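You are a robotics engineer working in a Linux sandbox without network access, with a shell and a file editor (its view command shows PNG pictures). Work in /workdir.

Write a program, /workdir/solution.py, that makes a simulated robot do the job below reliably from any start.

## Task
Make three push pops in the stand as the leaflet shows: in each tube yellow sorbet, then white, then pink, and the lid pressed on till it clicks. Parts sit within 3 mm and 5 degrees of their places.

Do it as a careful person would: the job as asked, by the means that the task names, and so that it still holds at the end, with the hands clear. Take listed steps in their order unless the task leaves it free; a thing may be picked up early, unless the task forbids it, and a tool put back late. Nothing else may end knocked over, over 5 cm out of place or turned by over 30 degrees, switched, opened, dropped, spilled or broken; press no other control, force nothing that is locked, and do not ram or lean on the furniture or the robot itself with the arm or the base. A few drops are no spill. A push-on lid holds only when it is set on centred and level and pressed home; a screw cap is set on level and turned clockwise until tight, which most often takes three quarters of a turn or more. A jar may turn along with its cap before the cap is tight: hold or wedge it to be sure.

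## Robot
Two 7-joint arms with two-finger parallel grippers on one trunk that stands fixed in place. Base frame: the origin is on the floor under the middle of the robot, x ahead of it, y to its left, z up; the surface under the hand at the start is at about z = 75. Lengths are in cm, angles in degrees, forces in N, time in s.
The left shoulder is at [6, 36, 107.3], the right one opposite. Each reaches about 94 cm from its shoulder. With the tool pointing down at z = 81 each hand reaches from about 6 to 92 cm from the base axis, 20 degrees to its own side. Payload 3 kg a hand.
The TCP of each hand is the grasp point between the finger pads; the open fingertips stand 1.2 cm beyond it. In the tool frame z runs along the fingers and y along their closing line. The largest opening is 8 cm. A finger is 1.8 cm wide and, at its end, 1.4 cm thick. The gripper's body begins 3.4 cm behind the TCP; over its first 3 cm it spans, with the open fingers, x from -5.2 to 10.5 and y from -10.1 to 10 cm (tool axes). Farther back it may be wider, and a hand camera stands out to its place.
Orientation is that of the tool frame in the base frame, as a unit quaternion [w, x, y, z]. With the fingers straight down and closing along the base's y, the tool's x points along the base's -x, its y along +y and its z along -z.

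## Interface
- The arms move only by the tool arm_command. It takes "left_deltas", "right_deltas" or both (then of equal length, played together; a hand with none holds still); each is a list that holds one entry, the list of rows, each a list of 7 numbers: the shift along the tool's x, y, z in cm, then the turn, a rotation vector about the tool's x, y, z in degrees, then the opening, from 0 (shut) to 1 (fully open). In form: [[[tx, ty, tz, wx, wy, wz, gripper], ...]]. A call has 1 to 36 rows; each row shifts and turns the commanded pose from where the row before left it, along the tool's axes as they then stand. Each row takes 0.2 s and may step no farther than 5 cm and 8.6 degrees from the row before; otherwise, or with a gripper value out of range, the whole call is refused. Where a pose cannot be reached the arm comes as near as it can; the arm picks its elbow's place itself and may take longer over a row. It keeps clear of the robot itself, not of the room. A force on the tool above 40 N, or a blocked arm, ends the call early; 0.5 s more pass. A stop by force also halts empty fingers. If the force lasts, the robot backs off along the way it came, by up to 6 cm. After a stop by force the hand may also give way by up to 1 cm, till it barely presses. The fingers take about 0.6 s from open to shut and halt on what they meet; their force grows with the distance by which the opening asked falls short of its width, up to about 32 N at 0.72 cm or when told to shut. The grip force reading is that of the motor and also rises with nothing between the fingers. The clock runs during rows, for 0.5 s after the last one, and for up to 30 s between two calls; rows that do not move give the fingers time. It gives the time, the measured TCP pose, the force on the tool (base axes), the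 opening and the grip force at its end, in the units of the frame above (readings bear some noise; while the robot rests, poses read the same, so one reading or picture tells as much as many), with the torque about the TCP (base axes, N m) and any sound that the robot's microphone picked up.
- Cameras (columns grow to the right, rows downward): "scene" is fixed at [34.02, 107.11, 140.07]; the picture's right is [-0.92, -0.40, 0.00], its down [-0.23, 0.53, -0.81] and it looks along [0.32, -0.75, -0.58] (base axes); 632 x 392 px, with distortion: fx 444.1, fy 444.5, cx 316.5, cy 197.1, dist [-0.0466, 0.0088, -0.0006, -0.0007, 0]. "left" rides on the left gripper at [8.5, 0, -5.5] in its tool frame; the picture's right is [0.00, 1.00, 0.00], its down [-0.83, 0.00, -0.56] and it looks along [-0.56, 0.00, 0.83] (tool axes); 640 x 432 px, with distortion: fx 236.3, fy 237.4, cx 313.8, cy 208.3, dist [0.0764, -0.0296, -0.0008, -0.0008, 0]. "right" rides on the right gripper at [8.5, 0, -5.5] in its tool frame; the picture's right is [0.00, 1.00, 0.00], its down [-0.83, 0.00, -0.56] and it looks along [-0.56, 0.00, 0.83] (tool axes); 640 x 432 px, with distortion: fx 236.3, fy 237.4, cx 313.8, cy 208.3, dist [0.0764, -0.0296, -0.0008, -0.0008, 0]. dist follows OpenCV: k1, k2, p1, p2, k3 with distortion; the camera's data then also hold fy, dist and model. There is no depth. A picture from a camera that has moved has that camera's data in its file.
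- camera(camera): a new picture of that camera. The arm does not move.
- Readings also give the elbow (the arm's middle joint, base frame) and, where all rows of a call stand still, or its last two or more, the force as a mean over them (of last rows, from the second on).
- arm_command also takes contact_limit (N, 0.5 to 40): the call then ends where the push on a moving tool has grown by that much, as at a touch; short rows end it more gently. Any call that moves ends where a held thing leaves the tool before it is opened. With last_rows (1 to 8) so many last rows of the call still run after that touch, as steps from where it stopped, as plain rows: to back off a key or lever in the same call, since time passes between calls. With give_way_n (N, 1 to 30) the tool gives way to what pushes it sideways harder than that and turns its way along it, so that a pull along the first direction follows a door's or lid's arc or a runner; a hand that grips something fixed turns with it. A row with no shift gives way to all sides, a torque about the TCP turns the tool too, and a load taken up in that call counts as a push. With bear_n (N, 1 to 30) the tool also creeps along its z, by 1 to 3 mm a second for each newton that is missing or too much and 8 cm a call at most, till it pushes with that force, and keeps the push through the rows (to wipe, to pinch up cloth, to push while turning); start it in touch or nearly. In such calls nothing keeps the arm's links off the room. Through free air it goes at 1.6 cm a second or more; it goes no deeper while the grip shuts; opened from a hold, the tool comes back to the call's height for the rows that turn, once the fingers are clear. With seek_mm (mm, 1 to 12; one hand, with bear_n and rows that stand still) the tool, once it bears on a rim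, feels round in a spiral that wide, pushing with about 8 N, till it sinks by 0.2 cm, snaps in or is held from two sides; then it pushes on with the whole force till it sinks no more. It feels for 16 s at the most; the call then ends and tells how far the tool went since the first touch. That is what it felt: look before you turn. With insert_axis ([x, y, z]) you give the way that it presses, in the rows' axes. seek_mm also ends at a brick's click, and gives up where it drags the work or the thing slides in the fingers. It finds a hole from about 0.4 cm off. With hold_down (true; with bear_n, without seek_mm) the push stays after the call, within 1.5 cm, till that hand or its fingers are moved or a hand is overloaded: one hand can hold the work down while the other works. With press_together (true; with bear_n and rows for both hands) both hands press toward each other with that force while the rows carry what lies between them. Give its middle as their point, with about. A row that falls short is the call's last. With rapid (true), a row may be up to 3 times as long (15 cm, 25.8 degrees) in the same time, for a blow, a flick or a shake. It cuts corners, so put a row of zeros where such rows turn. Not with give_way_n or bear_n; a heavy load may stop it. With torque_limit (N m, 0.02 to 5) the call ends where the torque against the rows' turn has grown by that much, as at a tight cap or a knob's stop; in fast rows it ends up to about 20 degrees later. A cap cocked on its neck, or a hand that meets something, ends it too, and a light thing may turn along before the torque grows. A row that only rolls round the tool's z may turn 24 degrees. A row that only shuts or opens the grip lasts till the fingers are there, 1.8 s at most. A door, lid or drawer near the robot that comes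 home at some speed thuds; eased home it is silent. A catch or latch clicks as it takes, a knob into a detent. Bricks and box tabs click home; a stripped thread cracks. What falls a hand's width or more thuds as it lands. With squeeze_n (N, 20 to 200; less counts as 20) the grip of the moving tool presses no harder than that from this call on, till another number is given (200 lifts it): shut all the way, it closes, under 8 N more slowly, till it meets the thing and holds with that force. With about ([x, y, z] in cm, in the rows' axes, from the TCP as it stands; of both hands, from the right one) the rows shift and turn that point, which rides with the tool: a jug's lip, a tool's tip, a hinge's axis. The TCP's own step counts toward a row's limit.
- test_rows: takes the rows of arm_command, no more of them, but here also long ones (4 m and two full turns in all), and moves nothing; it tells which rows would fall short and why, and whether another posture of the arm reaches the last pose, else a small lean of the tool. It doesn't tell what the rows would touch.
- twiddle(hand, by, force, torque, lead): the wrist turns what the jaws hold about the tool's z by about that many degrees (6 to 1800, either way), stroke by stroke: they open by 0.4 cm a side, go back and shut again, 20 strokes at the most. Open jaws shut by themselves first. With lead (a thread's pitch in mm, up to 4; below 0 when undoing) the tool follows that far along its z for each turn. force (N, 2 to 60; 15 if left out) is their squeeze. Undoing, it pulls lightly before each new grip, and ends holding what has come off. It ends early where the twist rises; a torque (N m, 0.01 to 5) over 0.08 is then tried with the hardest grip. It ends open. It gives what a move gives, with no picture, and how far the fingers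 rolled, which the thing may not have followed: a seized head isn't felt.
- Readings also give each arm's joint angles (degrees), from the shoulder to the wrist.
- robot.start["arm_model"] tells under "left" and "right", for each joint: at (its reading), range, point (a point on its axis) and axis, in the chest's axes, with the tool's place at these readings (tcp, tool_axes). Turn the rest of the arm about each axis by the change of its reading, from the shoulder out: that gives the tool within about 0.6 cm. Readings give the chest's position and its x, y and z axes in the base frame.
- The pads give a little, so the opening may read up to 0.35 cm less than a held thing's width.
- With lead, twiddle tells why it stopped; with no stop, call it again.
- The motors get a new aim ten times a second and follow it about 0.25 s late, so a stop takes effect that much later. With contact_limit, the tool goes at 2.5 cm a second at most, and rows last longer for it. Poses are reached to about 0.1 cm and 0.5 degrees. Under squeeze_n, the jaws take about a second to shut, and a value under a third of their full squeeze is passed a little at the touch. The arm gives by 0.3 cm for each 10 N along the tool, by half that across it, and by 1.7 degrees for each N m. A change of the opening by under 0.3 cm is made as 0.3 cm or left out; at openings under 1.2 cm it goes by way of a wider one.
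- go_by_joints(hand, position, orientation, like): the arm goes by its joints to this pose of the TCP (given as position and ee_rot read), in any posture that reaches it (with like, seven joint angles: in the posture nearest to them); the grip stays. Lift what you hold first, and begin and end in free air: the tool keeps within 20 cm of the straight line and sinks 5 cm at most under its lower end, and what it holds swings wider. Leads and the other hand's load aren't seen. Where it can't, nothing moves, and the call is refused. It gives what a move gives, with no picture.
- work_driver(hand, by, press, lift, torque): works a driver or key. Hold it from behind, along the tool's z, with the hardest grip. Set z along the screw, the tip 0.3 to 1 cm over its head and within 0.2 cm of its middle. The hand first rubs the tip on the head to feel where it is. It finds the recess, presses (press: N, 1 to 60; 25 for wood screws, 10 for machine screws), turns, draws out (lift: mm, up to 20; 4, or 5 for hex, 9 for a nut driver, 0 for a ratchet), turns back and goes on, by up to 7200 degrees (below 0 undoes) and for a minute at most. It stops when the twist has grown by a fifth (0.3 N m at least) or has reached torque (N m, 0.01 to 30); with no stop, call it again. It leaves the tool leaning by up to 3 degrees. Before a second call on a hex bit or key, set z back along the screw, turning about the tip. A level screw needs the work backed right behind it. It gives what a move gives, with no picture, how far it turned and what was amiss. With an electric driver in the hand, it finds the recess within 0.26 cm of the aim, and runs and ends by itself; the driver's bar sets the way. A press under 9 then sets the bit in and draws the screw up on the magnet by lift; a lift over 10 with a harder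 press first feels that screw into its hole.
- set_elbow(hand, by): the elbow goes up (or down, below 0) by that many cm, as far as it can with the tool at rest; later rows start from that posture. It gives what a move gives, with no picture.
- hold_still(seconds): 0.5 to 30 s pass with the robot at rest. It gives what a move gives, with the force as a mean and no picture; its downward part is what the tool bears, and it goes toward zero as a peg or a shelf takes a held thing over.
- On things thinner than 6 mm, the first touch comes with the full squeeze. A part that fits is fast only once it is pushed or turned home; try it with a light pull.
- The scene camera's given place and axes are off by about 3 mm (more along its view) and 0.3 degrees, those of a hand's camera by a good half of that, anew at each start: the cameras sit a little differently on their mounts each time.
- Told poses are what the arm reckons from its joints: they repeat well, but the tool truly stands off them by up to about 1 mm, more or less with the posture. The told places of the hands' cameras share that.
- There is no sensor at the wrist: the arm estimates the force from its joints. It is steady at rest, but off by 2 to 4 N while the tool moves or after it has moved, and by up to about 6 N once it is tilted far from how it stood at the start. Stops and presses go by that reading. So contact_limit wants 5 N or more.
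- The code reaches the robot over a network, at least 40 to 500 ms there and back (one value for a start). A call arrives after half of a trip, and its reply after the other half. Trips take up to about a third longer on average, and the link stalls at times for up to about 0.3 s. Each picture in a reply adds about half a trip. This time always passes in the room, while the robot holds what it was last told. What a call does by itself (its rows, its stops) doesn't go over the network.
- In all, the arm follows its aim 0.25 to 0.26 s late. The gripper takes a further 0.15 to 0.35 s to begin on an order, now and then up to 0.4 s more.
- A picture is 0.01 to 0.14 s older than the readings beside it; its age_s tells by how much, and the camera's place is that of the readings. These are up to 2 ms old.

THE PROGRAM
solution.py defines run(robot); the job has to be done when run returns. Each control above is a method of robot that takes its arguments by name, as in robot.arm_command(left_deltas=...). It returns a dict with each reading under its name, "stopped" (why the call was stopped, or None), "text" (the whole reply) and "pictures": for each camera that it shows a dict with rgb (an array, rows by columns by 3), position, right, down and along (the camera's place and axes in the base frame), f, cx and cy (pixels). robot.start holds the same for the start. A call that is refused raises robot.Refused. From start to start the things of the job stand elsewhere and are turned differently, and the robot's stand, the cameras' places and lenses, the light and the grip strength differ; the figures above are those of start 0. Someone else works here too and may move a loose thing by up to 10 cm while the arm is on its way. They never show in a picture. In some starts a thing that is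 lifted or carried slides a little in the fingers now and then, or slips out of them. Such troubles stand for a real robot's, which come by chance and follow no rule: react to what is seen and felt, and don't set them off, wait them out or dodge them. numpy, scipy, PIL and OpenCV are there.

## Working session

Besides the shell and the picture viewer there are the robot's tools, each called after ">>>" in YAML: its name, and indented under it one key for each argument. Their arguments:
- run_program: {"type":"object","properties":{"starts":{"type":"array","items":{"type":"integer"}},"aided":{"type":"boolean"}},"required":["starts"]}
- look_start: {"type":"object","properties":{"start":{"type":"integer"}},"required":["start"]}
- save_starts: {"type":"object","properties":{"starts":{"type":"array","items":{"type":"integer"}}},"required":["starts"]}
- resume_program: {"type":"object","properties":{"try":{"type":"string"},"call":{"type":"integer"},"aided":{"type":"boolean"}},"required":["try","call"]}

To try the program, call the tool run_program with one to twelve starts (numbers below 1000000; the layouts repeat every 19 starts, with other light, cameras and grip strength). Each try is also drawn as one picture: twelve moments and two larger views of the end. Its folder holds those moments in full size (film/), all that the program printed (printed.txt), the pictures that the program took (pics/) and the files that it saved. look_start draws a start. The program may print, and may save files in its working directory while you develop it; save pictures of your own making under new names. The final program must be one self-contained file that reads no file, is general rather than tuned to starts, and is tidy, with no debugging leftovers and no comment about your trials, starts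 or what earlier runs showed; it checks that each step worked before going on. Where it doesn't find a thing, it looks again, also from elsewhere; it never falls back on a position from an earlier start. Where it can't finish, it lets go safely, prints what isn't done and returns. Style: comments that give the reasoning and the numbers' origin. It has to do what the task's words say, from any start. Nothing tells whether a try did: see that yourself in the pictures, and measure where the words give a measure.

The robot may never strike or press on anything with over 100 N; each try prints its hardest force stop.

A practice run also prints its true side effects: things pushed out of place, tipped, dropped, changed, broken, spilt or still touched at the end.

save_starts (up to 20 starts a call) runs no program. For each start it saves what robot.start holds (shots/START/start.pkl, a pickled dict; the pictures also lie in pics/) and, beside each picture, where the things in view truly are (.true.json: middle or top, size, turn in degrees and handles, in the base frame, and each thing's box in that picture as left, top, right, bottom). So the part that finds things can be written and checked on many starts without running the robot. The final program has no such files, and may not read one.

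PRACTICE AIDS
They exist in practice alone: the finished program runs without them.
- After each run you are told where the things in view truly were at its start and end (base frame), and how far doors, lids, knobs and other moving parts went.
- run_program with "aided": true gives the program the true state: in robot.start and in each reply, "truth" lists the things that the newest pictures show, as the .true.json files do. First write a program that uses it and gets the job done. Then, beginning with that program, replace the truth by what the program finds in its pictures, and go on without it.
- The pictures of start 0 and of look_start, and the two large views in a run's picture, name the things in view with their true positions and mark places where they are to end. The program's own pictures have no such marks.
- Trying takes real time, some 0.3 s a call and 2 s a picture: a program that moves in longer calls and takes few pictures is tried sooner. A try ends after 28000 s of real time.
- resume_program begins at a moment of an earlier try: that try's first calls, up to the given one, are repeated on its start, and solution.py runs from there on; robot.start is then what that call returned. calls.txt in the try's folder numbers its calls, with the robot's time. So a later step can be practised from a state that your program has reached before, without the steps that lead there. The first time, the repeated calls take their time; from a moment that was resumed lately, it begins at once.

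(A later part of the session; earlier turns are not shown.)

```bash
cd /workdir; cat src/p0_head.py src/p1_view.py
```

```text
"""Make three push pops: tubes into the stand, then yellow, white and pink sorbet, then the lids.

Lengths are in cm, angles in degrees, forces in N. The sizes of the parts and of the hand were
measured from close-up pictures. Where things lie comes only from the hand cameras, at run time.
"""
import heapq
from contextlib import suppress
from dataclasses import dataclass, replace
from functools import cached_property
from itertools import combinations

import cv2
import numpy as np
from scipy import ndimage
from scipy.spatial.transform import Rotation

# ---------------------------------------------------------------------------------------------
# The parts
# ---------------------------------------------------------------------------------------------
TABLE = 75.0
UP = np.array([0.0, 0.0, 1.0])

# The stand as boxes (low and high corner) about the middle of its top face: base, end walls, plate.
STAND_TOP = TABLE + 7.8
STAND_BOXES = np.array([[[-11.5, -5.5, -7.8], [11.5, 5.5, -4.8]],
                        [[-11.3, -3.0, -4.8], [-10.1, 3.0, -1.0]],
                        [[10.1, -3.0, -4.8], [11.3, 3.0, -1.0]],
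                        [[-11.5, -4.0, -1.0], [11.5, 4.0, 0.0]]])
HOLE_PITCH, HOLE_RADIUS = 7.5, 0.46

# A tube is a white stick under a clear cup. Its origin is the middle of the cup's underside, and
# its axis points to the mouth. A profile lists (height, radius) of a turned shape.
STICK, STICK_RADIUS, CUP, TUBE_RADIUS = 6.8, 0.4, 7.4, 2.36
PISTON_TOP, PISTON_RADIUS = 0.5, 2.19  # the white disc in the cup that the sorbet rests on
STICK_PROFILE = ((-STICK, 0.13), (-STICK + 0.5, STICK_RADIUS), (0.0, STICK_RADIUS))
CUP_PROFILE = ((0.0, TUBE_RADIUS), (CUP, TUBE_RADIUS))
MOUTH = STAND_TOP + CUP

LEAFLET_WIDTH, LEAFLET_HEIGHT, LEAFLET_LEAN = 42.0, 30.0, 30.0


@dataclass(frozen=True)
class Kind:
    """A kind of part. The origin of a disc (a sorbet round or a lid) is the middle of its underside."""
    name: str
    colour: str
    profile: tuple
    lift: float                       # the rack or the tray may hold it this much above the table
    seat: float                       # the height of its origin when it is in its place
    opening: float                    # the jaws pass it at this opening and still miss its neighbours

    @property
    def height(self):
        return self.profile[-1][0]

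    @property
    def radius(self):
        return max(radius for _, radius in self.profile)

    @property
    def rests_at(self):
        """The height of a loose part's origin, to within half its lift. Tubes lie on their sides."""
        return TABLE + self.lift / 2 + (self.radius if self is TUBE else 0.0)


ROUND = 2.15                          # the thickness of a sorbet round
ROUND_PROFILE = ((0.0, 1.9), (0.2, 2.1), (ROUND - 0.2, 2.1), (ROUND, 1.9))
LID_PROFILE = ((0.0, 2.65), (1.2, 2.65), (1.3, 2.55))
TUBE = Kind("tube", "white", STICK_PROFILE + CUP_PROFILE, lift=0.6, seat=STAND_TOP, opening=5.8)
SORBETS = tuple(Kind(colour + " sorbet", colour, ROUND_PROFILE, lift=0.4,
                     seat=STAND_TOP + PISTON_TOP + layer * ROUND, opening=5.6)
                for layer, colour in enumerate(("yellow", "white", "pink")))
LID = Kind("lid", "teal", LID_PROFILE, lift=0.0, seat=MOUTH - 1.1, opening=7.0)
KINDS = (TUBE, *SORBETS, LID)         # in the leaflet's order

# Hues as (log red/green, log blue/green) once the grey table is balanced to zero. Such ratios
# hardly change between light and shade. "white" takes in all greys; brightness tells them apart.
HUES = {"white": (0.02, -0.03), "wood": (0.23, -0.34), "yellow": (0.2, -0.9),
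        "pink": (0.8, 0.28), "teal": (-0.75, 0.0)}


# ---------------------------------------------------------------------------------------------
# Geometry
# ---------------------------------------------------------------------------------------------
def unit(v):
    return v / np.maximum(np.linalg.norm(v, axis=-1, keepdims=True), 1e-9)


def turn(axis, angle):
    return Rotation.from_rotvec(np.multiply(axis, angle), degrees=True).as_matrix()


def heading(yaw):
    return np.array([np.cos(np.radians(yaw)), np.sin(np.radians(yaw)), 0.0])


def bearing(v):
    return np.degrees(np.arctan2(v[1], v[0]))


def wrap(angle):
    return (angle + 180.0) % 360.0 - 180.0


def at_height(point, z):
    return np.array([point[0], point[1], z])


def apart(a, b):
    """Distance between two points as seen from above."""
    return float(np.hypot(a[0] - b[0], a[1] - b[1]))


def attitude(yaw, lean, roll=0.0):
    """Tool axes. With all angles 0 the fingers point down and the camera is on the robot's side.
    Lean swings the fingers away from the camera's side; roll tips their closing line."""
    return Rotation.from_euler("ZYX", [yaw, -lean, roll], degrees=True).as_matrix() * [-1, 1, -1]


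def corners(low, high):
    return np.array([[x, y, z] for x in (low[0], high[0]) for y in (low[1], high[1])
                     for z in (low[2], high[2])], float)


def grid(low, high, step):
    """Points of a regular grid that spans a box, its faces included."""
    spans = [np.linspace(a, b, int(np.ceil(abs(b - a) / step)) + 1) for a, b in zip(low, high)]
    return np.stack(np.meshgrid(*spans, indexing="ij"), -1)


def box_distance(points, origin, axes, low, high):
    """Signed distance of points from a box that is given in a frame of its own."""
    local = (points - origin) @ axes
    return beyond(np.maximum(np.subtract(low, local), np.subtract(local, high)))


def cylinder_distance(points, origin, axis, radius, length):
    along = (points - origin) @ axis
    across = np.linalg.norm(points - origin - along[..., None] * axis, axis=-1)
    return beyond(np.stack([across - radius, np.maximum(-along, along - length)], -1))


def beyond(excess):
    return np.linalg.norm(np.maximum(excess, 0), axis=-1) + np.minimum(excess.max(-1), 0)


# ---------------------------------------------------------------------------------------------
# The hand, in the tool frame
# ---------------------------------------------------------------------------------------------
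MAX_OPENING, FINGERTIP, FINGER_HALF_WIDTH = 8.0, 1.2, 0.9
# Sections of a finger: z, and its inner and outer face beyond half the opening.
FINGER = ((FINGERTIP, 0.0, 1.4), (-0.6, 0.0, 1.4), (-0.9, 0.5, 1.65), (-2.3, 0.9, 2.6), (-3.4, 1.0, 2.8))
HAND_BOXES = (((-2.6, -10.2, -11.0), (2.6, 10.2, -3.4)),      # body
              ((-5.7, -1.8, -8.3), (-2.6, 1.8, -4.3)),        # the box on its back
              ((2.6, -1.5, -8.5), (8.8, 1.5, -4.5)),          # camera and bracket
              ((8.8, -1.5, -8.5), (10.6, 1.5, -6.0)),
              ((-4.5, -9.5, -14.0), (4.5, 9.5, -11.0)),       # flange with its knob
              ((-6.0, -6.0, -28.0), (6.0, 6.0, -14.0)))       # wrist
HAND_POINTS = np.concatenate([grid(low, high, 2.0).reshape(-1, 3) for low, high in HAND_BOXES])


def finger_pieces(opening):
    """Corners of the convex pieces that make up the two fingers."""
    return [np.array([[x, side * (opening / 2 + y), z] for z, *faces in pair for y in faces
                      for x in (-FINGER_HALF_WIDTH, 0.0, FINGER_HALF_WIDTH)])
            for pair in zip(FINGER, FINGER[1:]) for side in (1, -1)]


def fingertip_drop(lean):
    """How far the lowest corner of a fingertip hangs below the TCP."""
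    cos, sin, _ = heading(abs(lean))
    return FINGERTIP * cos + FINGER_HALF_WIDTH * sin


# ---------------------------------------------------------------------------------------------
# Pictures
# ---------------------------------------------------------------------------------------------
class View:
    """One picture of a hand camera, with the geometry that is needed to measure in it."""

    HAND_ROW = 398                    # the gripper's body fills the picture below this row

    def __init__(self, picture, tcp, tool_axes, opening, mount):
        self.picture, self.tcp, self.tool_axes = picture, tcp, tool_axes
        self.remount(mount)
        self.rgb = cv2.GaussianBlur(picture["rgb"].astype(np.float32), (0, 0), 0.7)
        logs = np.log(self.rgb + 8)   # the offset keeps grain in dark spots from reading as hue
        self.shade = logs[..., 1]
        hue = logs[..., [0, 2]] - logs[..., [1]]
        grey = (np.linalg.norm(hue, axis=-1) < 0.3) & (self.rgb[..., 1] > 50)
        self.hue = hue - (np.median(hue[grey], axis=0) if grey.any() else 0)
        self.hue = np.ascontiguousarray(self.hue, np.float32)
        self.open = np.ones(self.shade.shape, np.uint8)
        self.open[self.HAND_ROW:] = 0
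        self.open[:3], self.open[:, :3], self.open[:, -3:] = 0, 0, 0
        for piece in finger_pieces(opening):
            self.hide(tcp + piece @ tool_axes.T)

    def remount(self, mount):
        """Correct the camera's told place by a shift and a turn, both along its own axes."""
        told = np.array([self.picture[key] for key in ("right", "down", "along")], float)
        self.eye = np.array(self.picture["position"]) + mount[:3] @ told
        self.axes = turn(mount[3:], 1.0) @ told

    def project(self, points):
        """Pixels of points, by OpenCV's lens model. What is far outside the view goes to -1000."""
        lens = self.picture
        k1, k2, p1, p2, k3 = lens["dist"]
        local = (points - self.eye) @ self.axes.T
        depth = np.maximum(local[..., 2], 1e-6)
        x, y = local[..., 0] / depth, local[..., 1] / depth
        r2 = x * x + y * y
        scale = 1 + r2 * (k1 + r2 * (k2 + r2 * k3))
        u = (x * scale + 2 * p1 * x * y + p2 * (r2 + 2 * x * x)) * lens["f"] + lens["cx"]
        v = (y * scale + p1 * (r2 + 2 * y * y) + 2 * p2 * x * y) * lens["fy"] + lens["cy"]
        return np.where((r2 < 2.6)[..., None], np.stack([u, v], -1), -1000.0)

    def hide(self, points):
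        """Leave out the part of the picture that a convex thing with these corners covers."""
        pixels = self.project(points)
        pixels = pixels[pixels[:, 0] > -1000]
        if len(pixels) > 2:
            hull = cv2.convexHull(np.round(pixels).astype(np.int32))
            cv2.fillConvexPoly(self.open, hull, 0)
            cv2.polylines(self.open, [hull], True, 0, 5)

    @staticmethod
    def read(image, pixels, blend=cv2.INTER_LINEAR):
        """Values of an image at an array of pixels with one or two leading axes."""
        if pixels.size == 0:
            return np.zeros(pixels.shape[:-1] + image.shape[2:], image.dtype)
        sheet = pixels.reshape(len(pixels), -1, 2).astype(np.float32)
        return cv2.remap(image, sheet, None, blend).reshape(pixels.shape[:-1] + image.shape[2:])

    def sees(self, pixels):
        return self.read(self.open, pixels, cv2.INTER_NEAREST) > 0

    def shows(self, colour, pixels, gain=1.0):
        """Where the hue, times a gain, is nearer to this colour's than to any other."""
        gaps = np.linalg.norm(gain * self.read(self.hue, pixels)[..., None, :] - list(HUES.values()), axis=-1)
        return (gaps.argmin(-1) == list(HUES).index(colour)) & self.sees(pixels)

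    def share(self, colour, points):
        """The share of those points in sight that show the colour, even if glare has paled it to a
        quarter; 0 if most are out of sight."""
        pixels = self.project(points)
        seen, shown = self.sees(pixels), self.shows(colour, pixels, 1.0 if colour == "white" else 2.2)
        return shown.sum() / seen.sum() if seen.mean() > 0.4 else 0.0

    def normals(self, points, tangents):
        pixels = self.project(points)
        along = unit(self.project(points + 0.01 * tangents) - pixels)
        return pixels, along[..., ::-1] * [1, -1]

    def contrast(self, pixels, normals):
        """Change of colour across a would-be edge, in grey levels a pixel."""
        step = self.read(self.rgb, pixels + 0.75 * normals) - self.read(self.rgb, pixels - 0.75 * normals)
        return np.linalg.norm(step, axis=-1) / (1.5 * np.sqrt(3))

    def nearest_edges(self, pixels, normals, reach):
        """For each pixel: how far along its normal the likeliest edge lies, and how sure that is."""
        offsets = np.arange(-reach - 0.5, reach + 0.6, 0.5)
        across = normals[:, None]
        profile = self.contrast(pixels[:, None] + offsets[:, None] * across, across)
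        before, middle, after = profile[:, :-2], profile[:, 1:-1], profile[:, 2:]
        peaks = middle * ((middle >= before) & (middle > after))
        best = (peaks * np.exp(-0.5 * (offsets[1:-1] / reach) ** 2)).argmax(1)
        pick = np.arange(len(best)), best
        bend = np.minimum(before[pick] - 2 * middle[pick] + after[pick], -1e-6)
        between = np.clip(0.5 * (before[pick] - after[pick]) / bend, -0.5, 0.5)
        return offsets[1:-1][best] + 0.5 * between, sureness(peaks[pick])


def sureness(contrast):
    """0 to 1. Grain gives about 1 grey level a pixel, the faintest true edges about 3."""
    return contrast ** 2 / (contrast ** 2 + 9.0)


# ---------------------------------------------------------------------------------------------
# Outlines: the edges of a thing as (points, tangents, which of them the camera can see)
# ---------------------------------------------------------------------------------------------
def join(parts):
    return tuple(np.concatenate(column) for column in zip(*parts))


def only(condition, outline):
    return outline[0], outline[1], outline[2] & condition


def line(a, b, count, visible=True):
    points = a + np.linspace(0.08, 0.92, count)[:, None] * (b - a)
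    return points, np.tile(unit(b - a), (count, 1)), np.full(count, visible)


def spokes(axis, count):
    """Unit vectors evenly round an axis."""
    first = unit(np.cross(axis, [0.6, 0.0, 0.8] if abs(axis[2]) < 0.5 else [1.0, 0.0, 0.0]))
    angles = np.linspace(0, 2 * np.pi, count, endpoint=False)[:, None]
    return np.cos(angles) * first + np.sin(angles) * np.cross(axis, first)


def disc_points(centre, axis, radius):
    rings = [centre + share * radius * spokes(axis, 16) for share in (0.3, 0.65, 1.0)]
    return np.concatenate(rings)


def turned_points(profile, origin, axis):
    return np.concatenate([origin + h * axis + r * spokes(axis, 20) for h, r in profile])


def turned_outline(profile, origin, axis, eye, count=40):
    """The silhouette of a convex turned shape: its circles where they part a face that is turned to
    the eye from one that is not, and the two flanks of its straight parts."""
    out = spokes(axis, count)
    bands = list(zip(profile, profile[1:]))
    faces = [-axis] + [(h1 - h0) * out + (r0 - r1) * axis for (h0, r0), (h1, r1) in bands] + [axis]
    parts = []
    for i, (h, r) in enumerate(profile):
        points = origin + h * axis + r * out
        facing = [((eye - points) * face).sum(-1) > 0 for face in faces[i:i + 2]]
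        parts.append((points, np.cross(axis, out), facing[0] != facing[1]))
    toward = eye - origin - ((eye - origin) @ axis) * axis
    for (h0, r0), (h1, r1) in bands:
        if r0 == r1:
            cos = min(r0 / np.linalg.norm(toward), 1.0)
            for sin in np.sqrt(1 - cos * cos) * np.array([1, -1]):
                flank = origin + r0 * (cos * unit(toward) + sin * np.cross(axis, unit(toward)))
                parts.append(line(flank + h0 * axis, flank + h1 * axis, int(3 * (h1 - h0)) + 1, cos < 1))
    return join(parts)


def tube_outline(origin, axis, eye):
    points, tangents, visible = turned_outline(STICK_PROFILE, origin, axis, eye, count=10)
    # The cup's white floor hides the stick's root from the mouth's side.
    rise, root = (eye - origin) @ axis, (points - origin) @ axis
    crossing = points + (eye - points) * (root / np.minimum(root - rise, -1e-6))[:, None]
    visible &= (rise < 0) | (np.linalg.norm(crossing - origin, axis=-1) > TUBE_RADIUS + 0.1)
    mouth = turned_outline(CUP_PROFILE[1:], origin, axis, eye, count=32)
    # From the mouth's side the flanks are faint, and the piston hides the far half of the floor's rim.
    piston = turned_outline(((PISTON_TOP, PISTON_RADIUS),), origin, axis, eye)
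    floor = turned_outline(CUP_PROFILE[:1], origin, axis, eye)
    near = ((eye - floor[0]) * (floor[0] - origin)).sum(-1) > 0
    cup = turned_outline(CUP_PROFILE, origin, axis, eye, count=1)
    return join([(points, tangents, visible), mouth, only(rise > 0, piston),
                 only(near | (rise <= 0), floor), only(rise <= 0, cup)])


def stand_edges():
    """Edges of the stand's base and plate in its own frame: points, tangents, and for each point
    the two faces that meet there, as their outward normals times their widths."""
    parts = []
    for box in STAND_BOXES[[0, 3]]:
        ends, size = corners(*box), box[1] - box[0]
        for a, b in combinations(ends, 2):
            if (a != b).sum() == 1:
                points, tangents, _ = line(a, b, int(np.linalg.norm(b - a) / 0.7) + 1)
                level = np.flatnonzero(a == b)
                faces = np.diag(np.sign(a - box.mean(0)))[level] * size[level[::-1], None]
                parts.append((points, tangents, np.tile(faces, (len(points), 1, 1))))
    return join(parts)


STAND_EDGES = stand_edges()


def stand_outline(centre, yaw, fills, eye, least_face=0.02):
    """The stand's silhouette and its empty holes. fills tells how high the view is blocked over
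    each hole. The two edges of a face that looks under 5 pixels (0.02 rad) wide are easily
    confused, so they are left out."""
    axes = turn(UP, yaw)
    eye = (eye - centre) @ axes
    points, tangents, faces = STAND_EDGES
    rays = np.where(np.abs(eye - points) < 1e-9, 1e-9, eye - points)
    widths = (faces * rays[:, None]).sum(-1) / (rays * rays).sum(-1, keepdims=True)
    visible = (widths.max(1) > least_face) & (widths.min(1) < 0)
    for low, high in STAND_BOXES:     # slab test against the slightly shrunk box
        a, b = (low + 0.02 - points) / rays, (high - 0.02 - points) / rays
        enter, leave = np.minimum(a, b).max(1), np.maximum(a, b).min(1)
        visible &= (enter > leave) | (leave < 0)
    holes = np.outer([-1, 0, 1], [HOLE_PITCH, 0, 0])
    for hole, fill in zip(holes, fills):
        for h in np.arange(fill, 0, -1.0):
            crossing = points + rays * ((h - points[:, 2]) / rays[:, 2])[:, None]
            visible &= np.linalg.norm((crossing - hole)[:, :2], axis=-1) > TUBE_RADIUS + 0.3
    rims = [only(fill == 0, turned_outline(((0.0, HOLE_RADIUS),), hole, UP, eye, count=20))
            for hole, fill in zip(holes, fills)]
    points, tangents, visible = join([(points, tangents, visible), *rims])
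    return centre + points @ axes.T, tangents @ axes.T, visible


# ---------------------------------------------------------------------------------------------
# Fitting outlines to pictures
# ---------------------------------------------------------------------------------------------
def best_shift(view, outline, shifts):
    """Of some shifts of an outline, the one that lays it best on edges, and how well (0 to 1)."""
    points, tangents, visible = outline
    pixels, normals = view.normals(points[visible], tangents[visible])
    if view.sees(pixels).sum() < 6:
        return np.zeros(3), 0.0
    pixels = view.project(points[visible] + shifts[:, None])
    seen = view.sees(pixels)
    merit = (sureness(view.contrast(pixels, normals)) * seen).sum(1)
    merit /= np.maximum(seen.sum(1), 0.7 * seen.sum(1).max())
    return shifts[merit.argmax()], merit.max()


def level_shifts(view, point, reach):
    """Level shifts within reach, about 1.5 pixels apart as seen at that point."""
    step = max(1.5 * np.linalg.norm(point - view.eye) / view.picture["f"], reach / 25)
    return grid((-reach, -reach, 0), (reach, reach, 0), step).reshape(-1, 3)


def fit(views, model, start, prior, spread, reaches=(3.0, 2.0, 1.5, 1.5)):
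    """Adjust a model's numbers till its outline lies on the edges in the pictures.

    model(numbers, view) gives the outline. Each number is drawn to its prior, within about its
    spread. Returns the numbers and the share of the outline in sight that found an edge.
    """
    numbers, prior, spread = (np.array(v, float) for v in (start, prior, spread))
    support = 0.0
    for reach in reaches:
        slopes, gaps, weights = [], [], []
        for view in views:
            nudged = [view.project(model(numbers + 1e-3 * nudge, view)[0]) for nudge in np.eye(len(numbers))]
            points, tangents, visible = model(numbers, view)
            pixels, normals = view.normals(points, tangents)
            use = visible & view.sees(pixels)
            gap, weight = view.nearest_edges(pixels[use], normals[use], reach)
            slopes.append((((np.array(nudged) - pixels) * normals).sum(-1).T / 1e-3)[use])
            gaps.append(gap)
            weights.append(weight)
        slopes, gaps, weights = (np.concatenate(v) for v in (slopes, gaps, weights))
        if len(gaps) < 12:
            return numbers, 0.0
        step = np.zeros(len(numbers))
        for _ in range(4):            # least squares in which stray edges count ever less
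            trust = weights / (1 + ((gaps - slopes @ step) / (0.35 * reach)) ** 2)
            step = np.linalg.solve((slopes.T * trust) @ slopes + np.diag(spread ** -2.0),
                                   (slopes.T * trust) @ gaps + (prior - numbers) / spread ** 2)
        numbers = numbers + step
        support = float(np.mean(weights * (np.abs(gaps - slopes @ step) < 1.0)))
    return numbers, support
```

```bash
cd /workdir; cat src/p2_find.py
```

```text
# ---------------------------------------------------------------------------------------------
# Finding things
# ---------------------------------------------------------------------------------------------
@dataclass(eq=False)
class Part:
    kind: Kind
    origin: np.ndarray
    axis: np.ndarray
    support: float = 1.0              # the share of its outline that was found in the picture

    def outline(self, eye):
        if self.kind is TUBE:
            return tube_outline(self.origin, self.axis, eye)
        return turned_outline(self.kind.profile, self.origin, self.axis, eye, count=60)

    def points(self):
        return turned_points(self.kind.profile, self.origin, self.axis)

    def hide_in(self, view):
        """Leave it out of a picture, band by band, since a tube is not convex."""
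        for band in zip(self.kind.profile, self.kind.profile[1:]):
            view.hide(turned_points(band, self.origin, self.axis))

    def distance(self, points):
        profile = self.kind.profile
        return np.min([cylinder_distance(points, self.origin + h0 * self.axis, self.axis, max(r0, r1), h1 - h0)
                       for (h0, r0), (h1, r1) in zip(profile, profile[1:]) if h1 > h0], axis=0)

    def moved(self, shift, rotation=np.eye(3)):
        """The part turned about the frame's origin and then shifted."""
        return Part(self.kind, rotation @ self.origin + shift, rotation @ self.axis, self.support)


@dataclass(eq=False)
class Stand:
    centre: np.ndarray                # the middle of its top face
    yaw: float
    support: float = 1.0

    def hole(self, index):
        return self.centre + (index - 1) * HOLE_PITCH * heading(self.yaw)


@dataclass(eq=False)
class Leaflet:
    foot: np.ndarray                  # the middle of its lower edge
    yaw: float                        # the way it leans

    def axes(self):
        """Columns: into its back, along its foot, up its face."""
        return turn(UP, self.yaw) @ turn([0, 1, 0], LEAFLET_LEAN)

    def face(self):
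        half = LEAFLET_WIDTH / 2
        return self.foot + grid((0, -half, 0), (0, half, LEAFLET_HEIGHT), 3).reshape(-1, 3) @ self.axes().T


class Plan:
    """A level square of the room, sampled evenly, so that a shape looks alike all over it."""

    def __init__(self, middle, reach, z, step):
        self.points = grid(at_height(middle, z) - [reach, reach, 0],
                           at_height(middle, z) + [reach, reach, 0], step)[:, :, 0]
        self.step = self.points[1, 0, 0] - self.points[0, 0, 0]

    def mean(self, layer, inside, size, yaw=0.0):
        """Mean of a layer over a shape about each point; inside(along, across) gives the shape."""
        cells = int(size / self.step) + 1
        x, y = np.mgrid[-cells:cells + 1, -cells:cells + 1] * self.step
        cos, sin, _ = heading(yaw)
        kernel = inside(cos * x + sin * y, cos * y - sin * x).astype(np.float32)
        return cv2.filter2D(layer.astype(np.float32), -1, kernel / kernel.sum())

    def peaks(self, score, least, gap, count):
        """Cells of the highest scores, at least a gap apart."""
        score, found = score.copy(), []
        while len(found) < count and score.max() > least:
            found.append(np.unravel_index(score.argmax(), score.shape))
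            score[np.linalg.norm(self.points - self.points[found[-1]], axis=-1) < gap] = -np.inf
        return found


def distinct(parts):
    """Of several sightings of one part, keep the best. A tube goes by the middle of its stick,
    which is also shared by a sighting that has the cup at the wrong end."""
    def mark(part):
        return part.origin + part.axis * part.kind.profile[0][0] / 2

    kept = []
    for part in sorted(parts, key=lambda p: -p.support):
        if all(apart(mark(part), mark(other)) > 3 for other in kept):
            kept.append(part)
    return kept


def measure_disc(view, kind, place, reach):
    """Fit a disc that lies flat within reach of a place; None if there is no such disc. The tray and
    the camera's own error each leave its height open by some 2 mm."""
    def model(numbers, _):
        return Part(kind, numbers, UP).outline(view.eye)

    origin = at_height(place, kind.rests_at)
    shifts = np.concatenate([level_shifts(view, origin, reach) + rise * UP for rise in (-0.4, -0.2, 0, 0.2, 0.4)])
    start = origin + best_shift(view, model(origin, view), shifts)[0]
    found, support = fit([view], model, start, at_height(start, origin[2]), (2, 2, 0.2))
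    face = disc_points(found + kind.height * UP, UP, kind.radius - 0.5)
    if support < 0.5 or view.share(kind.colour, face) < 0.7 or abs(found[2] - origin[2]) > 0.8:
        return None
    return Part(kind, at_height(found, max(found[2], TABLE)), UP, support)


def find_discs(view, kind, middle, reach):
    """The discs of one kind that lie flat within reach of a place."""
    plan = Plan(middle, reach + 4, kind.rests_at + kind.height, 0.25)
    pixels = view.project(plan.points)
    seen, hue = view.sees(pixels), view.shows(kind.colour, pixels)

    def face(layer):
        return plan.mean(layer, lambda x, y: np.hypot(x, y) < kind.radius - 0.3, 3)

    def ring(layer):
        def inside(x, y):
            return np.abs(np.hypot(x, y) - kind.radius - 0.6) < 0.35
        return plan.mean(layer * seen, inside, 4) / np.maximum(plan.mean(seen, inside, 4), 0.1)

    # A coloured disc stands out by its hue, a white one by being about a third brighter.
    layer, least = (view.read(view.shade, pixels), 0.08) if kind.colour == "white" else (hue, 0.4)
    score = np.where(face(hue) > 0.85, face(layer) - ring(layer), 0)
    found = [measure_disc(view, kind, plan.points[cell], 0.8) for cell in plan.peaks(score, least, 3.5, 12)]
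    return distinct(d for d in found if d and apart(d.origin, middle) < reach)


def align_stand(view, stand, fills, reach, swing, **edges):
    """The place within reach, and the turn within swing, that lay the stand's outline best on edges."""
    shifts, tries = level_shifts(view, stand.centre, reach), []
    for yaw in stand.yaw + np.arange(-swing, swing + 0.1, min(swing / 8, 1.0)):
        shift, merit = best_shift(view, stand_outline(stand.centre, yaw, fills, view.eye, **edges), shifts)
        tries.append(Stand(stand.centre + shift, yaw, merit))
    return max(tries, key=lambda s: s.support)


def measure_stand(view, stand, fills):
    """Fit the stand within 1 cm of a place. Its long edges also match when it has been moved along
    them, so its support is that of its long or its short edges, whichever is less."""
    def model(numbers, _):
        return stand_outline(at_height(numbers, STAND_TOP), numbers[2], fills, view.eye)

    stand = align_stand(view, stand, fills, 1.0, 3.0)
    start = (stand.centre[0], stand.centre[1], stand.yaw)
    (*centre, yaw), _ = fit([view], model, start, start, (1, 1, 3), (1.5, 1.5))
    outline = stand_outline(at_height(centre, STAND_TOP), yaw, fills, view.eye, least_face=0.0)
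    long = np.abs(outline[1] @ heading(yaw)) > 0.7
    support = min(best_shift(view, only(edges, outline), np.zeros((1, 3)))[1] for edges in (long, ~long))
    return Stand(at_height(centre, STAND_TOP), yaw, support)


def find_stand(views, middle, fills, last):
    """Search for the stand as two wooden patches, its base and its plate, that lie one over the other
    in all views. Then settle it on its edges. It looks alike from both ends, so its turn is counted
    from where it was last seen, and the holes keep their numbers."""
    yaws = (last.yaw if last else 0.0) + np.arange(-90, 90, 5)
    scores = 0
    for length, width, level in STAND_BOXES[[0, 3], 1]:
        plan = Plan(middle, 45, STAND_TOP + level, 0.5)
        pixels = [view.project(plan.points) for view in views]
        seen = sum(view.sees(p) for view, p in zip(views, pixels))
        wood = sum(view.shows("wood", p) | view.shows("yellow", p) for view, p in zip(views, pixels))
        wood = wood / np.maximum(seen, 2)
        scores += np.array([plan.mean(wood, lambda x, y: (np.abs(x) < length) & (np.abs(y) < width), 13, yaw)
                            for yaw in yaws]) / 2
    guesses = [Stand(plan.points[cell], yaws[scores[:, cell[0], cell[1]].argmax()])
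               for cell in plan.peaks(scores.max(0), 0.25, 5, 3)]
    found = []
    for guess in guesses + ([last] if last else []):
        view = max(views, key=lambda v: v.sees(v.project(disc_points(guess.centre, UP, 12))).sum()
                   - np.linalg.norm(v.eye - guess.centre) / 10)
        found.append(measure_stand(view, align_stand(view, guess, fills, 3.5, 16.0, least_face=0.0), fills))
    best = max(found, key=lambda s: s.support, default=None)
    return best if best and best.support > 0.55 else None


def measure_hole(view, centre):
    """Fit an empty hole of the stand within 1.5 cm of a place; None if no dark hole is there."""
    def model(numbers, _):
        return turned_outline(((0.0, HOLE_RADIUS),), at_height(numbers, STAND_TOP), UP, view.eye, count=30)

    start = centre + best_shift(view, model(centre, view), level_shifts(view, centre, 1.5))[0]
    numbers, support = fit([view], model, start[:2], start[:2], (1, 1))
    found = at_height(numbers, STAND_TOP)
    inside, around = (np.median(view.read(view.shade, view.project(found + radius * spokes(UP, 12))))
                      for radius in (0.5 * HOLE_RADIUS, 1.7 * HOLE_RADIUS))
    return found if support > 0.6 and inside < around - 0.3 else None


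def stick_shows(view, origin, axis):
    """Of a stick's length in sight, the share that is grey and brighter than what lies to both sides."""
    core = origin - np.linspace(1.5, STICK - 0.6, 14)[:, None] * axis
    aside = 0.85 * unit(np.cross(axis, view.eye - core))
    middle, left, right = (view.read(view.shade, view.project(core + side * aside)) for side in (0, 1, -1))
    pixels = view.project(core)
    bright = (middle > np.maximum(left, right) + 0.04) & view.shows("white", pixels)
    return bright.sum() / max(view.sees(pixels).sum(), 5)


def measure_tube(view, tube, reach):
    """Fit a tube that lies level near the given place; None if there is no such tube."""
    def model(numbers, _):
        return tube_outline(numbers[:3], heading(numbers[3]), view.eye)

    across = np.cross(UP, tube.axis)
    shifts = level_shifts(view, tube.origin, reach)
    shifts = shifts[np.abs(shifts @ across) < 0.7]
    tries = []
    for yaw in bearing(tube.axis) + np.arange(-6, 6.1, 1.5):
        origin = tube.origin + (heading(yaw) - tube.axis) * STICK / 2  # turned about the stick's middle
        shift, merit = best_shift(view, tube_outline(origin, heading(yaw), view.eye), shifts)
        tries.append((merit, np.append(origin + shift, yaw)))
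    start = max(tries, key=lambda t: t[0])[1]
    prior = np.append(at_height(start, TUBE.rests_at), start[3])
    numbers, support = fit([view], model, start, prior, (2, 2, 0.4, 10))
    found = Part(TUBE, numbers[:3], heading(numbers[3]), support)
    # A stick alone does not tell at which end the cup is.
    cup_in_sight = view.sees(view.project(turned_points(((0.0, 2.0), (2.0, 2.0)), found.origin, found.axis))).mean() > 0.9
    return found if support > 0.45 and cup_in_sight and stick_shows(view, found.origin, found.axis) > 0.7 else None


def find_tubes(view, middle, reach):
    """The lying tubes whose cups begin within reach of a place. The white stick gives them away."""
    plan = Plan(middle, reach + STICK + 2, TUBE.rests_at, 0.2)
    pixels = view.project(plan.points)
    shade, grey = view.read(view.shade, pixels), view.shows("white", pixels)
    yaws = np.arange(0, 180, 7.5)
    scores = []
    for yaw in yaws:
        def strip(layer, side):
            return plan.mean(layer, lambda x, y: (np.abs(x) < 2.2) & (np.abs(y - side) < 0.25), 3, yaw)
        ridge = strip(shade, 0) - np.maximum(strip(shade, 0.95), strip(shade, -0.95))
        scores.append(ridge * (strip(grey, 0) > 0.95))
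    scores = np.array(scores)
    found = []
    for cell in plan.peaks(scores.max(0), 0.08, 3.5, 12):
        yaw = yaws[scores[:, cell[0], cell[1]].argmax()]
        for axis in (heading(yaw), -heading(yaw)):
            found.append(measure_tube(view, Part(TUBE, plan.points[cell] + axis * STICK / 2, axis), 2.0))
    return [t for t in distinct(filter(None, found)) if apart(t.origin, middle) < reach]


def find_parts(view, kind, middle, reach):
    return find_tubes(view, middle, reach) if kind is TUBE else find_discs(view, kind, middle, reach)


def measure_part(view, part, reach):
    return measure_tube(view, part, reach) if part.kind is TUBE else measure_disc(view, part.kind, part.origin, reach)


def measure_held(view, grasp, width):
    """Fit a part between jaws of that width; grasp is the part as it was taken, in the tool frame.
    Flat pads let it slide along them and swing about their closing line, but hardly twist."""
    kind, eye, jaws = grasp.kind, (view.eye - view.tcp) @ view.tool_axes, np.array([0.0, 1.0, 0.0])
    # A round is squashed to the jaws' width plus what the pads give; unheeded, that reads as distance.
    squash = min((width + 0.08) / (2 * kind.radius), 1.0) if kind in SORBETS else 1.0

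    def slid(numbers):
        return grasp.moved(numbers[:3], turn(jaws, numbers[3]) @ turn(np.cross(jaws, grasp.axis), numbers[4]))

    def model(numbers, _):
        points, tangents, visible = slid(numbers).outline(eye)
        return view.tcp + points * [1, numbers[5], 1] @ view.tool_axes.T, tangents @ view.tool_axes.T, visible

    def settle(shifts, swing, twist, spread):
        numbers = np.array([0, 0, 0, swing, twist, squash])
        numbers[:3] = best_shift(view, model(numbers, view), shifts @ view.tool_axes.T)[0] @ view.tool_axes
        numbers, support = fit([view], model, numbers, numbers, spread)
        return replace(slid(numbers), support=support)

    # One picture hardly tells a shift along its rays from a swing, so the fit keeps near the grasp,
    # and a real slide has to explain the picture clearly better.
    twists = (-3.0, -1.5, 0.0, 1.5, 3.0) if kind is TUBE else (0.0,)
    kept = max((settle(np.zeros((1, 3)), 0.0, twist, (0.2, 0.2, 0.03, 0.5, 1.0, 0.01)) for twist in twists),
               key=lambda part: part.support)
    if kept.support > 0.85:
        return kept
    shifts = grid((-1.5, 0, -1.5), (1.5, 0, 1.5), 0.08).reshape(-1, 3)
    tries = [(-0.1 - 0.002 * abs(swing), settle(shifts, swing, 0.0, (0.3, 0.2, 0.3, 3.0, 1.0, 0.01)))
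             for swing in np.arange(-60, 61, 5)]
    return max([(0.0, kept), *tries], key=lambda t: t[0] + t[1].support)[1]


def measure_seated(view, kind, hole):
    """Seen down a hole's axis: how far above its seat a part is, or None if it is not on top there.
    The height shows in how large it looks."""
    def model(numbers, _):
        return Part(kind, numbers, UP).outline(view.eye)

    seat = at_height(hole, kind.seat)
    top = seat + UP * (PISTON_TOP if kind is TUBE else kind.height)
    if view.share(kind.colour, disc_points(top, UP, 1.5)) < 0.6:
        return None
    shifts = grid((-0.3, -0.3, -0.5), (0.3, 0.3, MOUTH - seat[2]), 0.1).reshape(-1, 3)
    start = seat + best_shift(view, model(seat, view), shifts)[0]
    found, support = fit([view], model, start, start, (0.2, 0.2, 0.5))
    return found[2] - seat[2] if support > 0.5 else np.inf


def find_leaflet(views, middle):
    """The leaflet's foot is a long step from the grey table up to white paper, facing the robot."""
    plan = Plan(middle, 45, TABLE, 0.5)
    steps, counts = 0, 0
    for view in views:
        before, behind = (view.project(plan.points + [dx, 0, 0]) for dx in (-0.5, 0.5))
        seen = view.sees(before) & view.sees(behind)
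        step = np.clip(view.read(view.shade, behind) - view.read(view.shade, before), -0.15, 0.15)
        steps += step * (view.shows("white", before) & view.shows("white", behind))
        counts += seen
    steps /= np.maximum(counts, 1)
    yaws = np.arange(-20, 20.1, 1)
    scores = np.array([plan.mean(steps, lambda x, y: (np.abs(x) < 0.5) & (np.abs(y) < LEAFLET_WIDTH / 2), 22, yaw)
                       for yaw in yaws])
    scores *= (plan.points[..., 0] > middle[0]) & (np.abs(plan.points[..., 1] - middle[1]) < 20)
    for cell in plan.peaks(scores.max(0), 0.06, 1, 1):
        return Leaflet(plan.points[cell], yaws[scores[:, cell[0], cell[1]].argmax()])
    return None


def bare_table(views, plan):
    """For each point of a plan, the radius of plain table round it: grey and without edges in
    at least one view, which sees past whatever hides it in the others."""
    bare = np.zeros(plan.points.shape[:2], bool)
    for view in views:
        pixels = view.project(plan.points)
        shade = ndimage.gaussian_filter(view.read(view.shade, pixels), 0.7)
        slope = np.hypot(*np.gradient(shade, plan.step))
        bare |= ndimage.binary_erosion(view.shows("white", pixels) & (slope < 0.06))
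    return ndimage.distance_transform_edt(np.pad(bare, 1))[1:-1, 1:-1] * plan.step
```

```bash
cd /workdir; cat src/p3_move.py
```

```text
# ---------------------------------------------------------------------------------------------
# Moving an arm
# ---------------------------------------------------------------------------------------------
class Mishap(Exception):
    """A step did not work, or cannot be done as things stand."""


@dataclass(eq=False)
class Pose:
    position: np.ndarray
    yaw: float
    lean: float = 0.0
    roll: float = 0.0

    @property
    def angles(self):
        return np.array([self.yaw, self.lean, self.roll])

    @cached_property
    def axes(self):
        return attitude(*self.angles)

    def moved(self, shift):
        return replace(self, position=self.position + shift)

    def at(self, z):
        return replace(self, position=at_height(self.position, z))

    def above(self, z):
        return self.at(max(z, self.position[2]))

    def likeness(self, other):
        """1 for the same pose, falling to a third at 4 cm or 12 degrees from it."""
        swing = wrap(self.angles - other.angles) / 12
        return np.exp(-swing @ swing - (np.linalg.norm(self.position - other.position) / 4) ** 2)


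def between(poses, step, rate):
    """The poses along a way, after its first, at most step cm and rate degrees apart."""
    way = []
    for a, b in zip(poses, poses[1:]):
        shift, swing = b.position - a.position, b.angles - a.angles
        count = int(np.ceil(max(np.linalg.norm(shift) / step, np.linalg.norm(swing) / rate) - 1e-3))
        way += [Pose(a.position + s * shift, *(a.angles + s * swing)) for s in np.linspace(0, 1, count + 1)[1:]]
    return way


class Arm:
    """One arm: its readings, the pose it was last told, and what it holds."""

    MOST_ROWS, LINK_RADIUS = 36, 7.0
    # From the arm's model: the last joint lies 20.7 cm behind the TCP and 8.8 cm beside the wrist
    # joint, which can be 24 to 71.5 cm from the shoulder. The forearm points 12 degrees under the
    # line from elbow to wrist, and the hand bends up against it by 33 degrees at most.
    FLANGE, WRIST_OFFSET, WRIST_REACH = 20.7, 8.8, (24.0, 71.5)
    UPPER_ARM, FOREARM, FOREARM_KINK, MOST_BEND = 32.7, 39.3, 12.1, 33.0

    def __init__(self, robot, side):
        self.robot, self.side, self.reading = robot, side, robot.start
        model = robot.start["arm_model"][side]
        self.shoulder = robot.start["chest position"] + np.dot(model["point"][0], robot.start["chest axes"])
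        sense = -np.sign(np.dot(model["axis"][-1], model["tool_axes"][2]))
        self.twists = np.sort(sense * np.array(model["range"][-1]))
        self.rest = self.read("joint angles")
        self.mount = np.zeros(6)      # correction of the camera's told place
        self.opening = MAX_OPENING
        self.grasp = self.load = None  # the part in the fingers, in the tool frame: as taken and as last seen
        self.take_bearings()

    def read(self, name):
        return self.reading[f"{self.side}_{name}"]

    def measured(self):
        w, x, y, z = self.read("ee_rot")
        return np.array(self.read("position")), Rotation.from_quat([x, y, z, w]).as_matrix()

    def take_bearings(self):
        """Rows count from the commanded pose, which after a stop is where the tool got to."""
        self.aim = position, axes = self.measured()
        yaw, pitch, roll = Rotation.from_matrix(axes * [-1, 1, -1]).as_euler("ZYX", degrees=True)
        self.pose = self.unwound(Pose(position, yaw, -pitch, roll))

    def azimuth(self, position):
        return bearing(position - self.shoulder)

    def unwound(self, pose):
        """The same pose with its yaw counted so that the last joint need not pass its stops."""
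        middle = self.azimuth(pose.position) + self.twists.mean()
        return replace(pose, yaw=middle + wrap(pose.yaw - middle))

    def wrist(self, pose):
        along = pose.axes[:, 2]
        flange = pose.position - self.FLANGE * along
        toward = self.shoulder - flange
        return flange + self.WRIST_OFFSET * unit(toward - (toward @ along) * along)

    def slack(self, pose):
        """How far a pose is inside the arm's limits: in cm of stretch, with 3 cm of folding,
        4 degrees of the wrist's bend or 10 of its twist counting as much as 1."""
        offset = self.wrist(pose) - self.shoulder
        stretch, out = np.linalg.norm(offset), unit(offset * [1, 1, 0])
        at_wrist = (stretch ** 2 + self.FOREARM ** 2 - self.UPPER_ARM ** 2) / (2 * stretch * self.FOREARM)
        forearm = np.degrees(np.arcsin(offset[2] / stretch) - np.arccos(min(at_wrist, 1.0))) - self.FOREARM_KINK
        bend = wrap(bearing([pose.axes[:, 2] @ out, pose.axes[2, 2]]) - forearm)
        twist = pose.yaw - self.azimuth(pose.position)
        return min((stretch - self.WRIST_REACH[0]) / 3, self.WRIST_REACH[1] - stretch, (self.MOST_BEND - bend) / 4 - 1,
                   (twist - self.twists[0]) / 10 - 1, (self.twists[1] - twist) / 10 - 1)

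    def rows(self, way):
        position, axes = self.aim
        rows = []
        for pose in way:
            rotation = Rotation.from_matrix(axes.T @ pose.axes).as_rotvec(degrees=True)
            rows.append(np.r_[(pose.position - position) @ axes, rotation, self.opening / MAX_OPENING].tolist())
            position, axes = pose.position, pose.axes
        return {f"{self.side}_deltas": [rows]}

    def can(self, poses):
        """Ask the robot whether the arm can pass these poses."""
        way = between([self.pose, *poses], 30, 30)
        if not 0 < len(way) <= self.MOST_ROWS:
            return not way
        try:
            return f"{self.side} hand would fall short" not in self.robot.test_rows(**self.rows(way))
        except self.robot.Refused:
            return False

    def play(self, way, **options):
        """Run one row for each pose. Returns why the arm stopped short, or None."""
        for first in range(0, len(way), self.MOST_ROWS):
            piece = way[first:first + self.MOST_ROWS]
            self.reading = self.robot.arm_command(**self.rows(piece), **options)
            self.pose, self.aim = piece[-1], (piece[-1].position, piece[-1].axes)
            stop = self.reading["stopped"] or ("out of reach" in self.reading["text"] and "out of reach")
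            if stop:
                self.take_bearings()
                return stop
        return None

    def go(self, *poses, step=3.5):
        """Move through free air."""
        way = between([self.pose, *poses], step, 7.0)
        stop = self.play(way)
        for _ in range(3):
            # A call also ends when the load has merely slid, or has just been let go of. Then carry on.
            if stop and "held thing" in stop and (self.load is None or self.holds(self.load.kind)):
                gaps = [np.linalg.norm(np.r_[pose.position - self.pose.position, pose.angles - self.pose.angles])
                        for pose in way]
                stop = self.play(between([self.pose, *way[np.argmin(gaps):]], step, 7.0))
        if way and not stop and np.linalg.norm(self.measured()[0] - way[-1].position) > 1.0:
            self.take_bearings()
            stop = "it fell short"
        if stop:
            raise Mishap(f"the {self.side} arm stopped: {stop}")

    def feel(self, pose, limit, step=0.5):
        """Move till the push on the tool has grown by limit. True if the pose was reached."""
        return not self.play(between([self.pose, pose], step, 3.0), contact_limit=limit)

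    def set_opening(self, opening):
        """A single still row lasts till the fingers are there and lets them close without overshoot."""
        if opening != self.opening:
            self.opening = opening
            self.play([self.pose])

    def close_to(self, width):
        """The jaws travel by whole millimetres. If that leaves them wider than asked, they are sent
        on by their least step of 0.3 cm, which crushes soft food. So ask for a little more than
        the nearest width that they can reach."""
        now = self.read("gripper_width")
        self.set_opening(width and now - round(now - width, 1) + 0.03)

    def holds(self, kind):
        """Whether the jaws press, and stand as wide as such a part, less what their pads give.
        Empty jaws at rest read up to 0.3 N."""
        return self.read("grip_force") > 0.4 and abs(self.read("gripper_width") - 2 * kind.radius) < 0.4

    def elbow_out(self):
        return abs(self.read("joint angles")[2]) > 40

    def straighten(self):
        """Go back to the elbow-up posture of the start, at the present pose."""
        with suppress(self.robot.Refused):
            self.reading = self.robot.go_by_joints(hand=self.side, position=self.read("position"),
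                                                   orientation=self.read("ee_rot"), like=self.rest)
        self.take_bearings()

    def look(self):
        """A picture with the tool at rest. What the tool has missed its aim by is made good from here."""
        self.reading = self.robot.hold_still(seconds=0.5)
        self.take_bearings()
        picture = self.robot.camera(camera=self.side)["pictures"][self.side]
        return View(picture, *self.measured(), self.read("gripper_width"), self.mount)

    def carried(self, pose):
        """The load in the base frame when the tool is at a pose."""
        return self.load.moved(pose.position, pose.axes)

    def grasped(self, part):
        """A part of the room in the tool frame."""
        position, axes = self.measured()
        return part.moved(-position).moved(0.0, axes.T)

    def hull(self, pose):
        """Points of the hand behind the fingers, and of the forearm's middle line. The elbow stays
        up, so the straight line to the shoulder is the forearm's lowest course."""
        wrist = self.wrist(pose)
        forearm = wrist + np.arange(0, 25, 4)[:, None] * unit(self.shoulder - wrist)
        return pose.position + HAND_POINTS @ pose.axes.T, forearm


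# ---------------------------------------------------------------------------------------------
# The room as far as it is known, and ways through it
# ---------------------------------------------------------------------------------------------
class Room:
    def __init__(self):
        self.stand = self.leaflet = None
        self.loose = []               # the parts that still lie about
        self.pops = [[], [], []]      # the kinds that are in place at each hole
        self.bare = None              # a plan of the table and the radius of bare table at each point

    def fills(self):
        """How high over each hole the view is blocked: by the piston, the sorbet or the lid."""
        return [0.0 if not pop else PISTON_TOP if pop[-1] is TUBE else pop[-1].seat + pop[-1].height - STAND_TOP
                for pop in self.pops]

    def standing(self):
        """The tubes in the stand and the lids on them."""
        return [Part(kind, at_height(self.stand.hole(i), kind.seat), UP) for i, pop in enumerate(self.pops)
                for kind in (TUBE, LID) if kind in pop]

    def screen(self, view, within=np.inf):
        """Leave the leaflet's drawings, the stand and its tubes out of a search for loose parts,
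        as far as they are within some distance of the camera."""
        shapes = [self.stand.centre + grid(*box, 1.5).reshape(-1, 3) @ turn(UP, self.stand.yaw).T
                  for box in STAND_BOXES[[0, 3]]]
        shapes += [turned_points(((0.0, LID.radius), (CUP + 0.2, LID.radius)), self.stand.hole(i), UP)
                   for i, pop in enumerate(self.pops) if pop]
        for points in shapes + ([self.leaflet.face()] if self.leaflet else []):
            view.hide(points[np.linalg.norm(points - view.eye, axis=-1) < within])
        return view

    def distance(self, points, spare=None):
        """Distance of points from the nearest thing on the table, but for one that is to be touched."""
        gaps = [np.full(len(points), np.inf)]
        if self.stand:
            gaps += [box_distance(points, self.stand.centre, turn(UP, self.stand.yaw), *box) for box in STAND_BOXES]
        if self.leaflet:
            gaps.append(box_distance(points, self.leaflet.foot, self.leaflet.axes(),
                                     (-0.7, -LEAFLET_WIDTH / 2 - 1, 0), (15, LEAFLET_WIDTH / 2 + 1, LEAFLET_HEIGHT)))
        gaps += [part.distance(points) for part in self.loose + self.standing()
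                 if spare is None or apart(part.origin, spare) > 2]
        return np.min(gaps, axis=0)

    def clearance(self, arm, poses, opening, spare=None):
        """The least room to spare for the arm at some poses; below 0 if it comes too near."""
        hand, forearm = (np.concatenate(v) for v in zip(*map(arm.hull, poses)))
        fingers = np.concatenate([p.position + np.concatenate(finger_pieces(opening)) @ p.axes.T for p in poses])
        # Where the table is not bare, the tray's rim or the rack may stand up to 1.3 cm high.
        low = hand[hand[:, 2] < TABLE + 2.0]
        if len(low) and (low[:, 2] < TABLE + 0.7 + 1.3 * (self.bare_radius(low) < 0.5)).any():
            return -1.0
        return min(self.distance(fingers, spare).min() * 2, self.distance(hand, spare).min() - 0.6,
                   self.distance(forearm).min() - arm.LINK_RADIUS, forearm[:, 2].min() - TABLE - arm.LINK_RADIUS)

    def bare_radius(self, points):
        plan, radii = self.bare
        cells = (points - plan.points[0, 0])[:, :2].T / plan.step
        return ndimage.map_coordinates(radii, cells, order=1)

    def route(self, arm, goal):
        """A way from the arm's pose to a goal, or None: up, across and down, no higher than needed.
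        Far out only some attitudes are in reach, so there it may have to swing in to turn."""
        opening = max(arm.opening, arm.read("gripper_width"))
        for height in TABLE + np.array([0, 15, 22, 27, 32]):
            for radius in (np.inf, 68, 56):
                ends = [pose.above(height) for pose in (arm.pose, goal)]
                inner = [pose.moved(min(radius - apart(pose.position, arm.shoulder), 0)
                                    * heading(arm.azimuth(pose.position))) for pose in ends]
                across = [ends[0], *between([ends[0], *inner, ends[1]], 3.0, 12.0)]
                if min(arm.slack(pose) for pose in across) < min(arm.slack(arm.pose), 0):
                    continue
                room = self.clearance(arm, across, opening)
                if arm.load:
                    room = min(room, self.distance(np.concatenate([arm.carried(p).points() for p in across])).min())
                if room > 1.5:
                    return [ends[0], *inner, ends[1], goal]
        return None

    def choose(self, arm, options, opening, spare=None):
        """Of some manoeuvres, each a cost and the poses to pass, take the cheapest that the arm can
        reach and that keeps clear. Returns the way to its first pose, and its poses."""
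        queue = []
        for cost, poses in options:
            first = arm.unwound(poses[0])
            poses = [replace(pose, yaw=pose.yaw + first.yaw - poses[0].yaw) for pose in poses]
            slack = min(arm.slack(pose) for pose in poses)
            if slack > 0:
                queue.append((cost + 8 * max(2.5 - slack, 0), len(queue), False, poses))
        heapq.heapify(queue)
        asked = 0
        while queue and asked < 60:   # the dear checks are made only for what is still the cheapest
            cost, number, clear, poses = heapq.heappop(queue)
            if clear:
                way = self.route(arm, poses[0])
                if way and arm.can(way + poses[1:]):
                    return way, poses
                asked += 1
            else:
                room = self.clearance(arm, [poses[0], *between(poses, 2.0, 12.0)], opening, spare)
                if room > -0.5:       # the hand's margin is used up only where nothing else will do
                    heapq.heappush(queue, (cost + 30 * max(1.2 - room, 0) + 1000 * max(-room, 0), number, True, poses))
        raise Mishap(f"the {arm.side} arm has no clear way")
```

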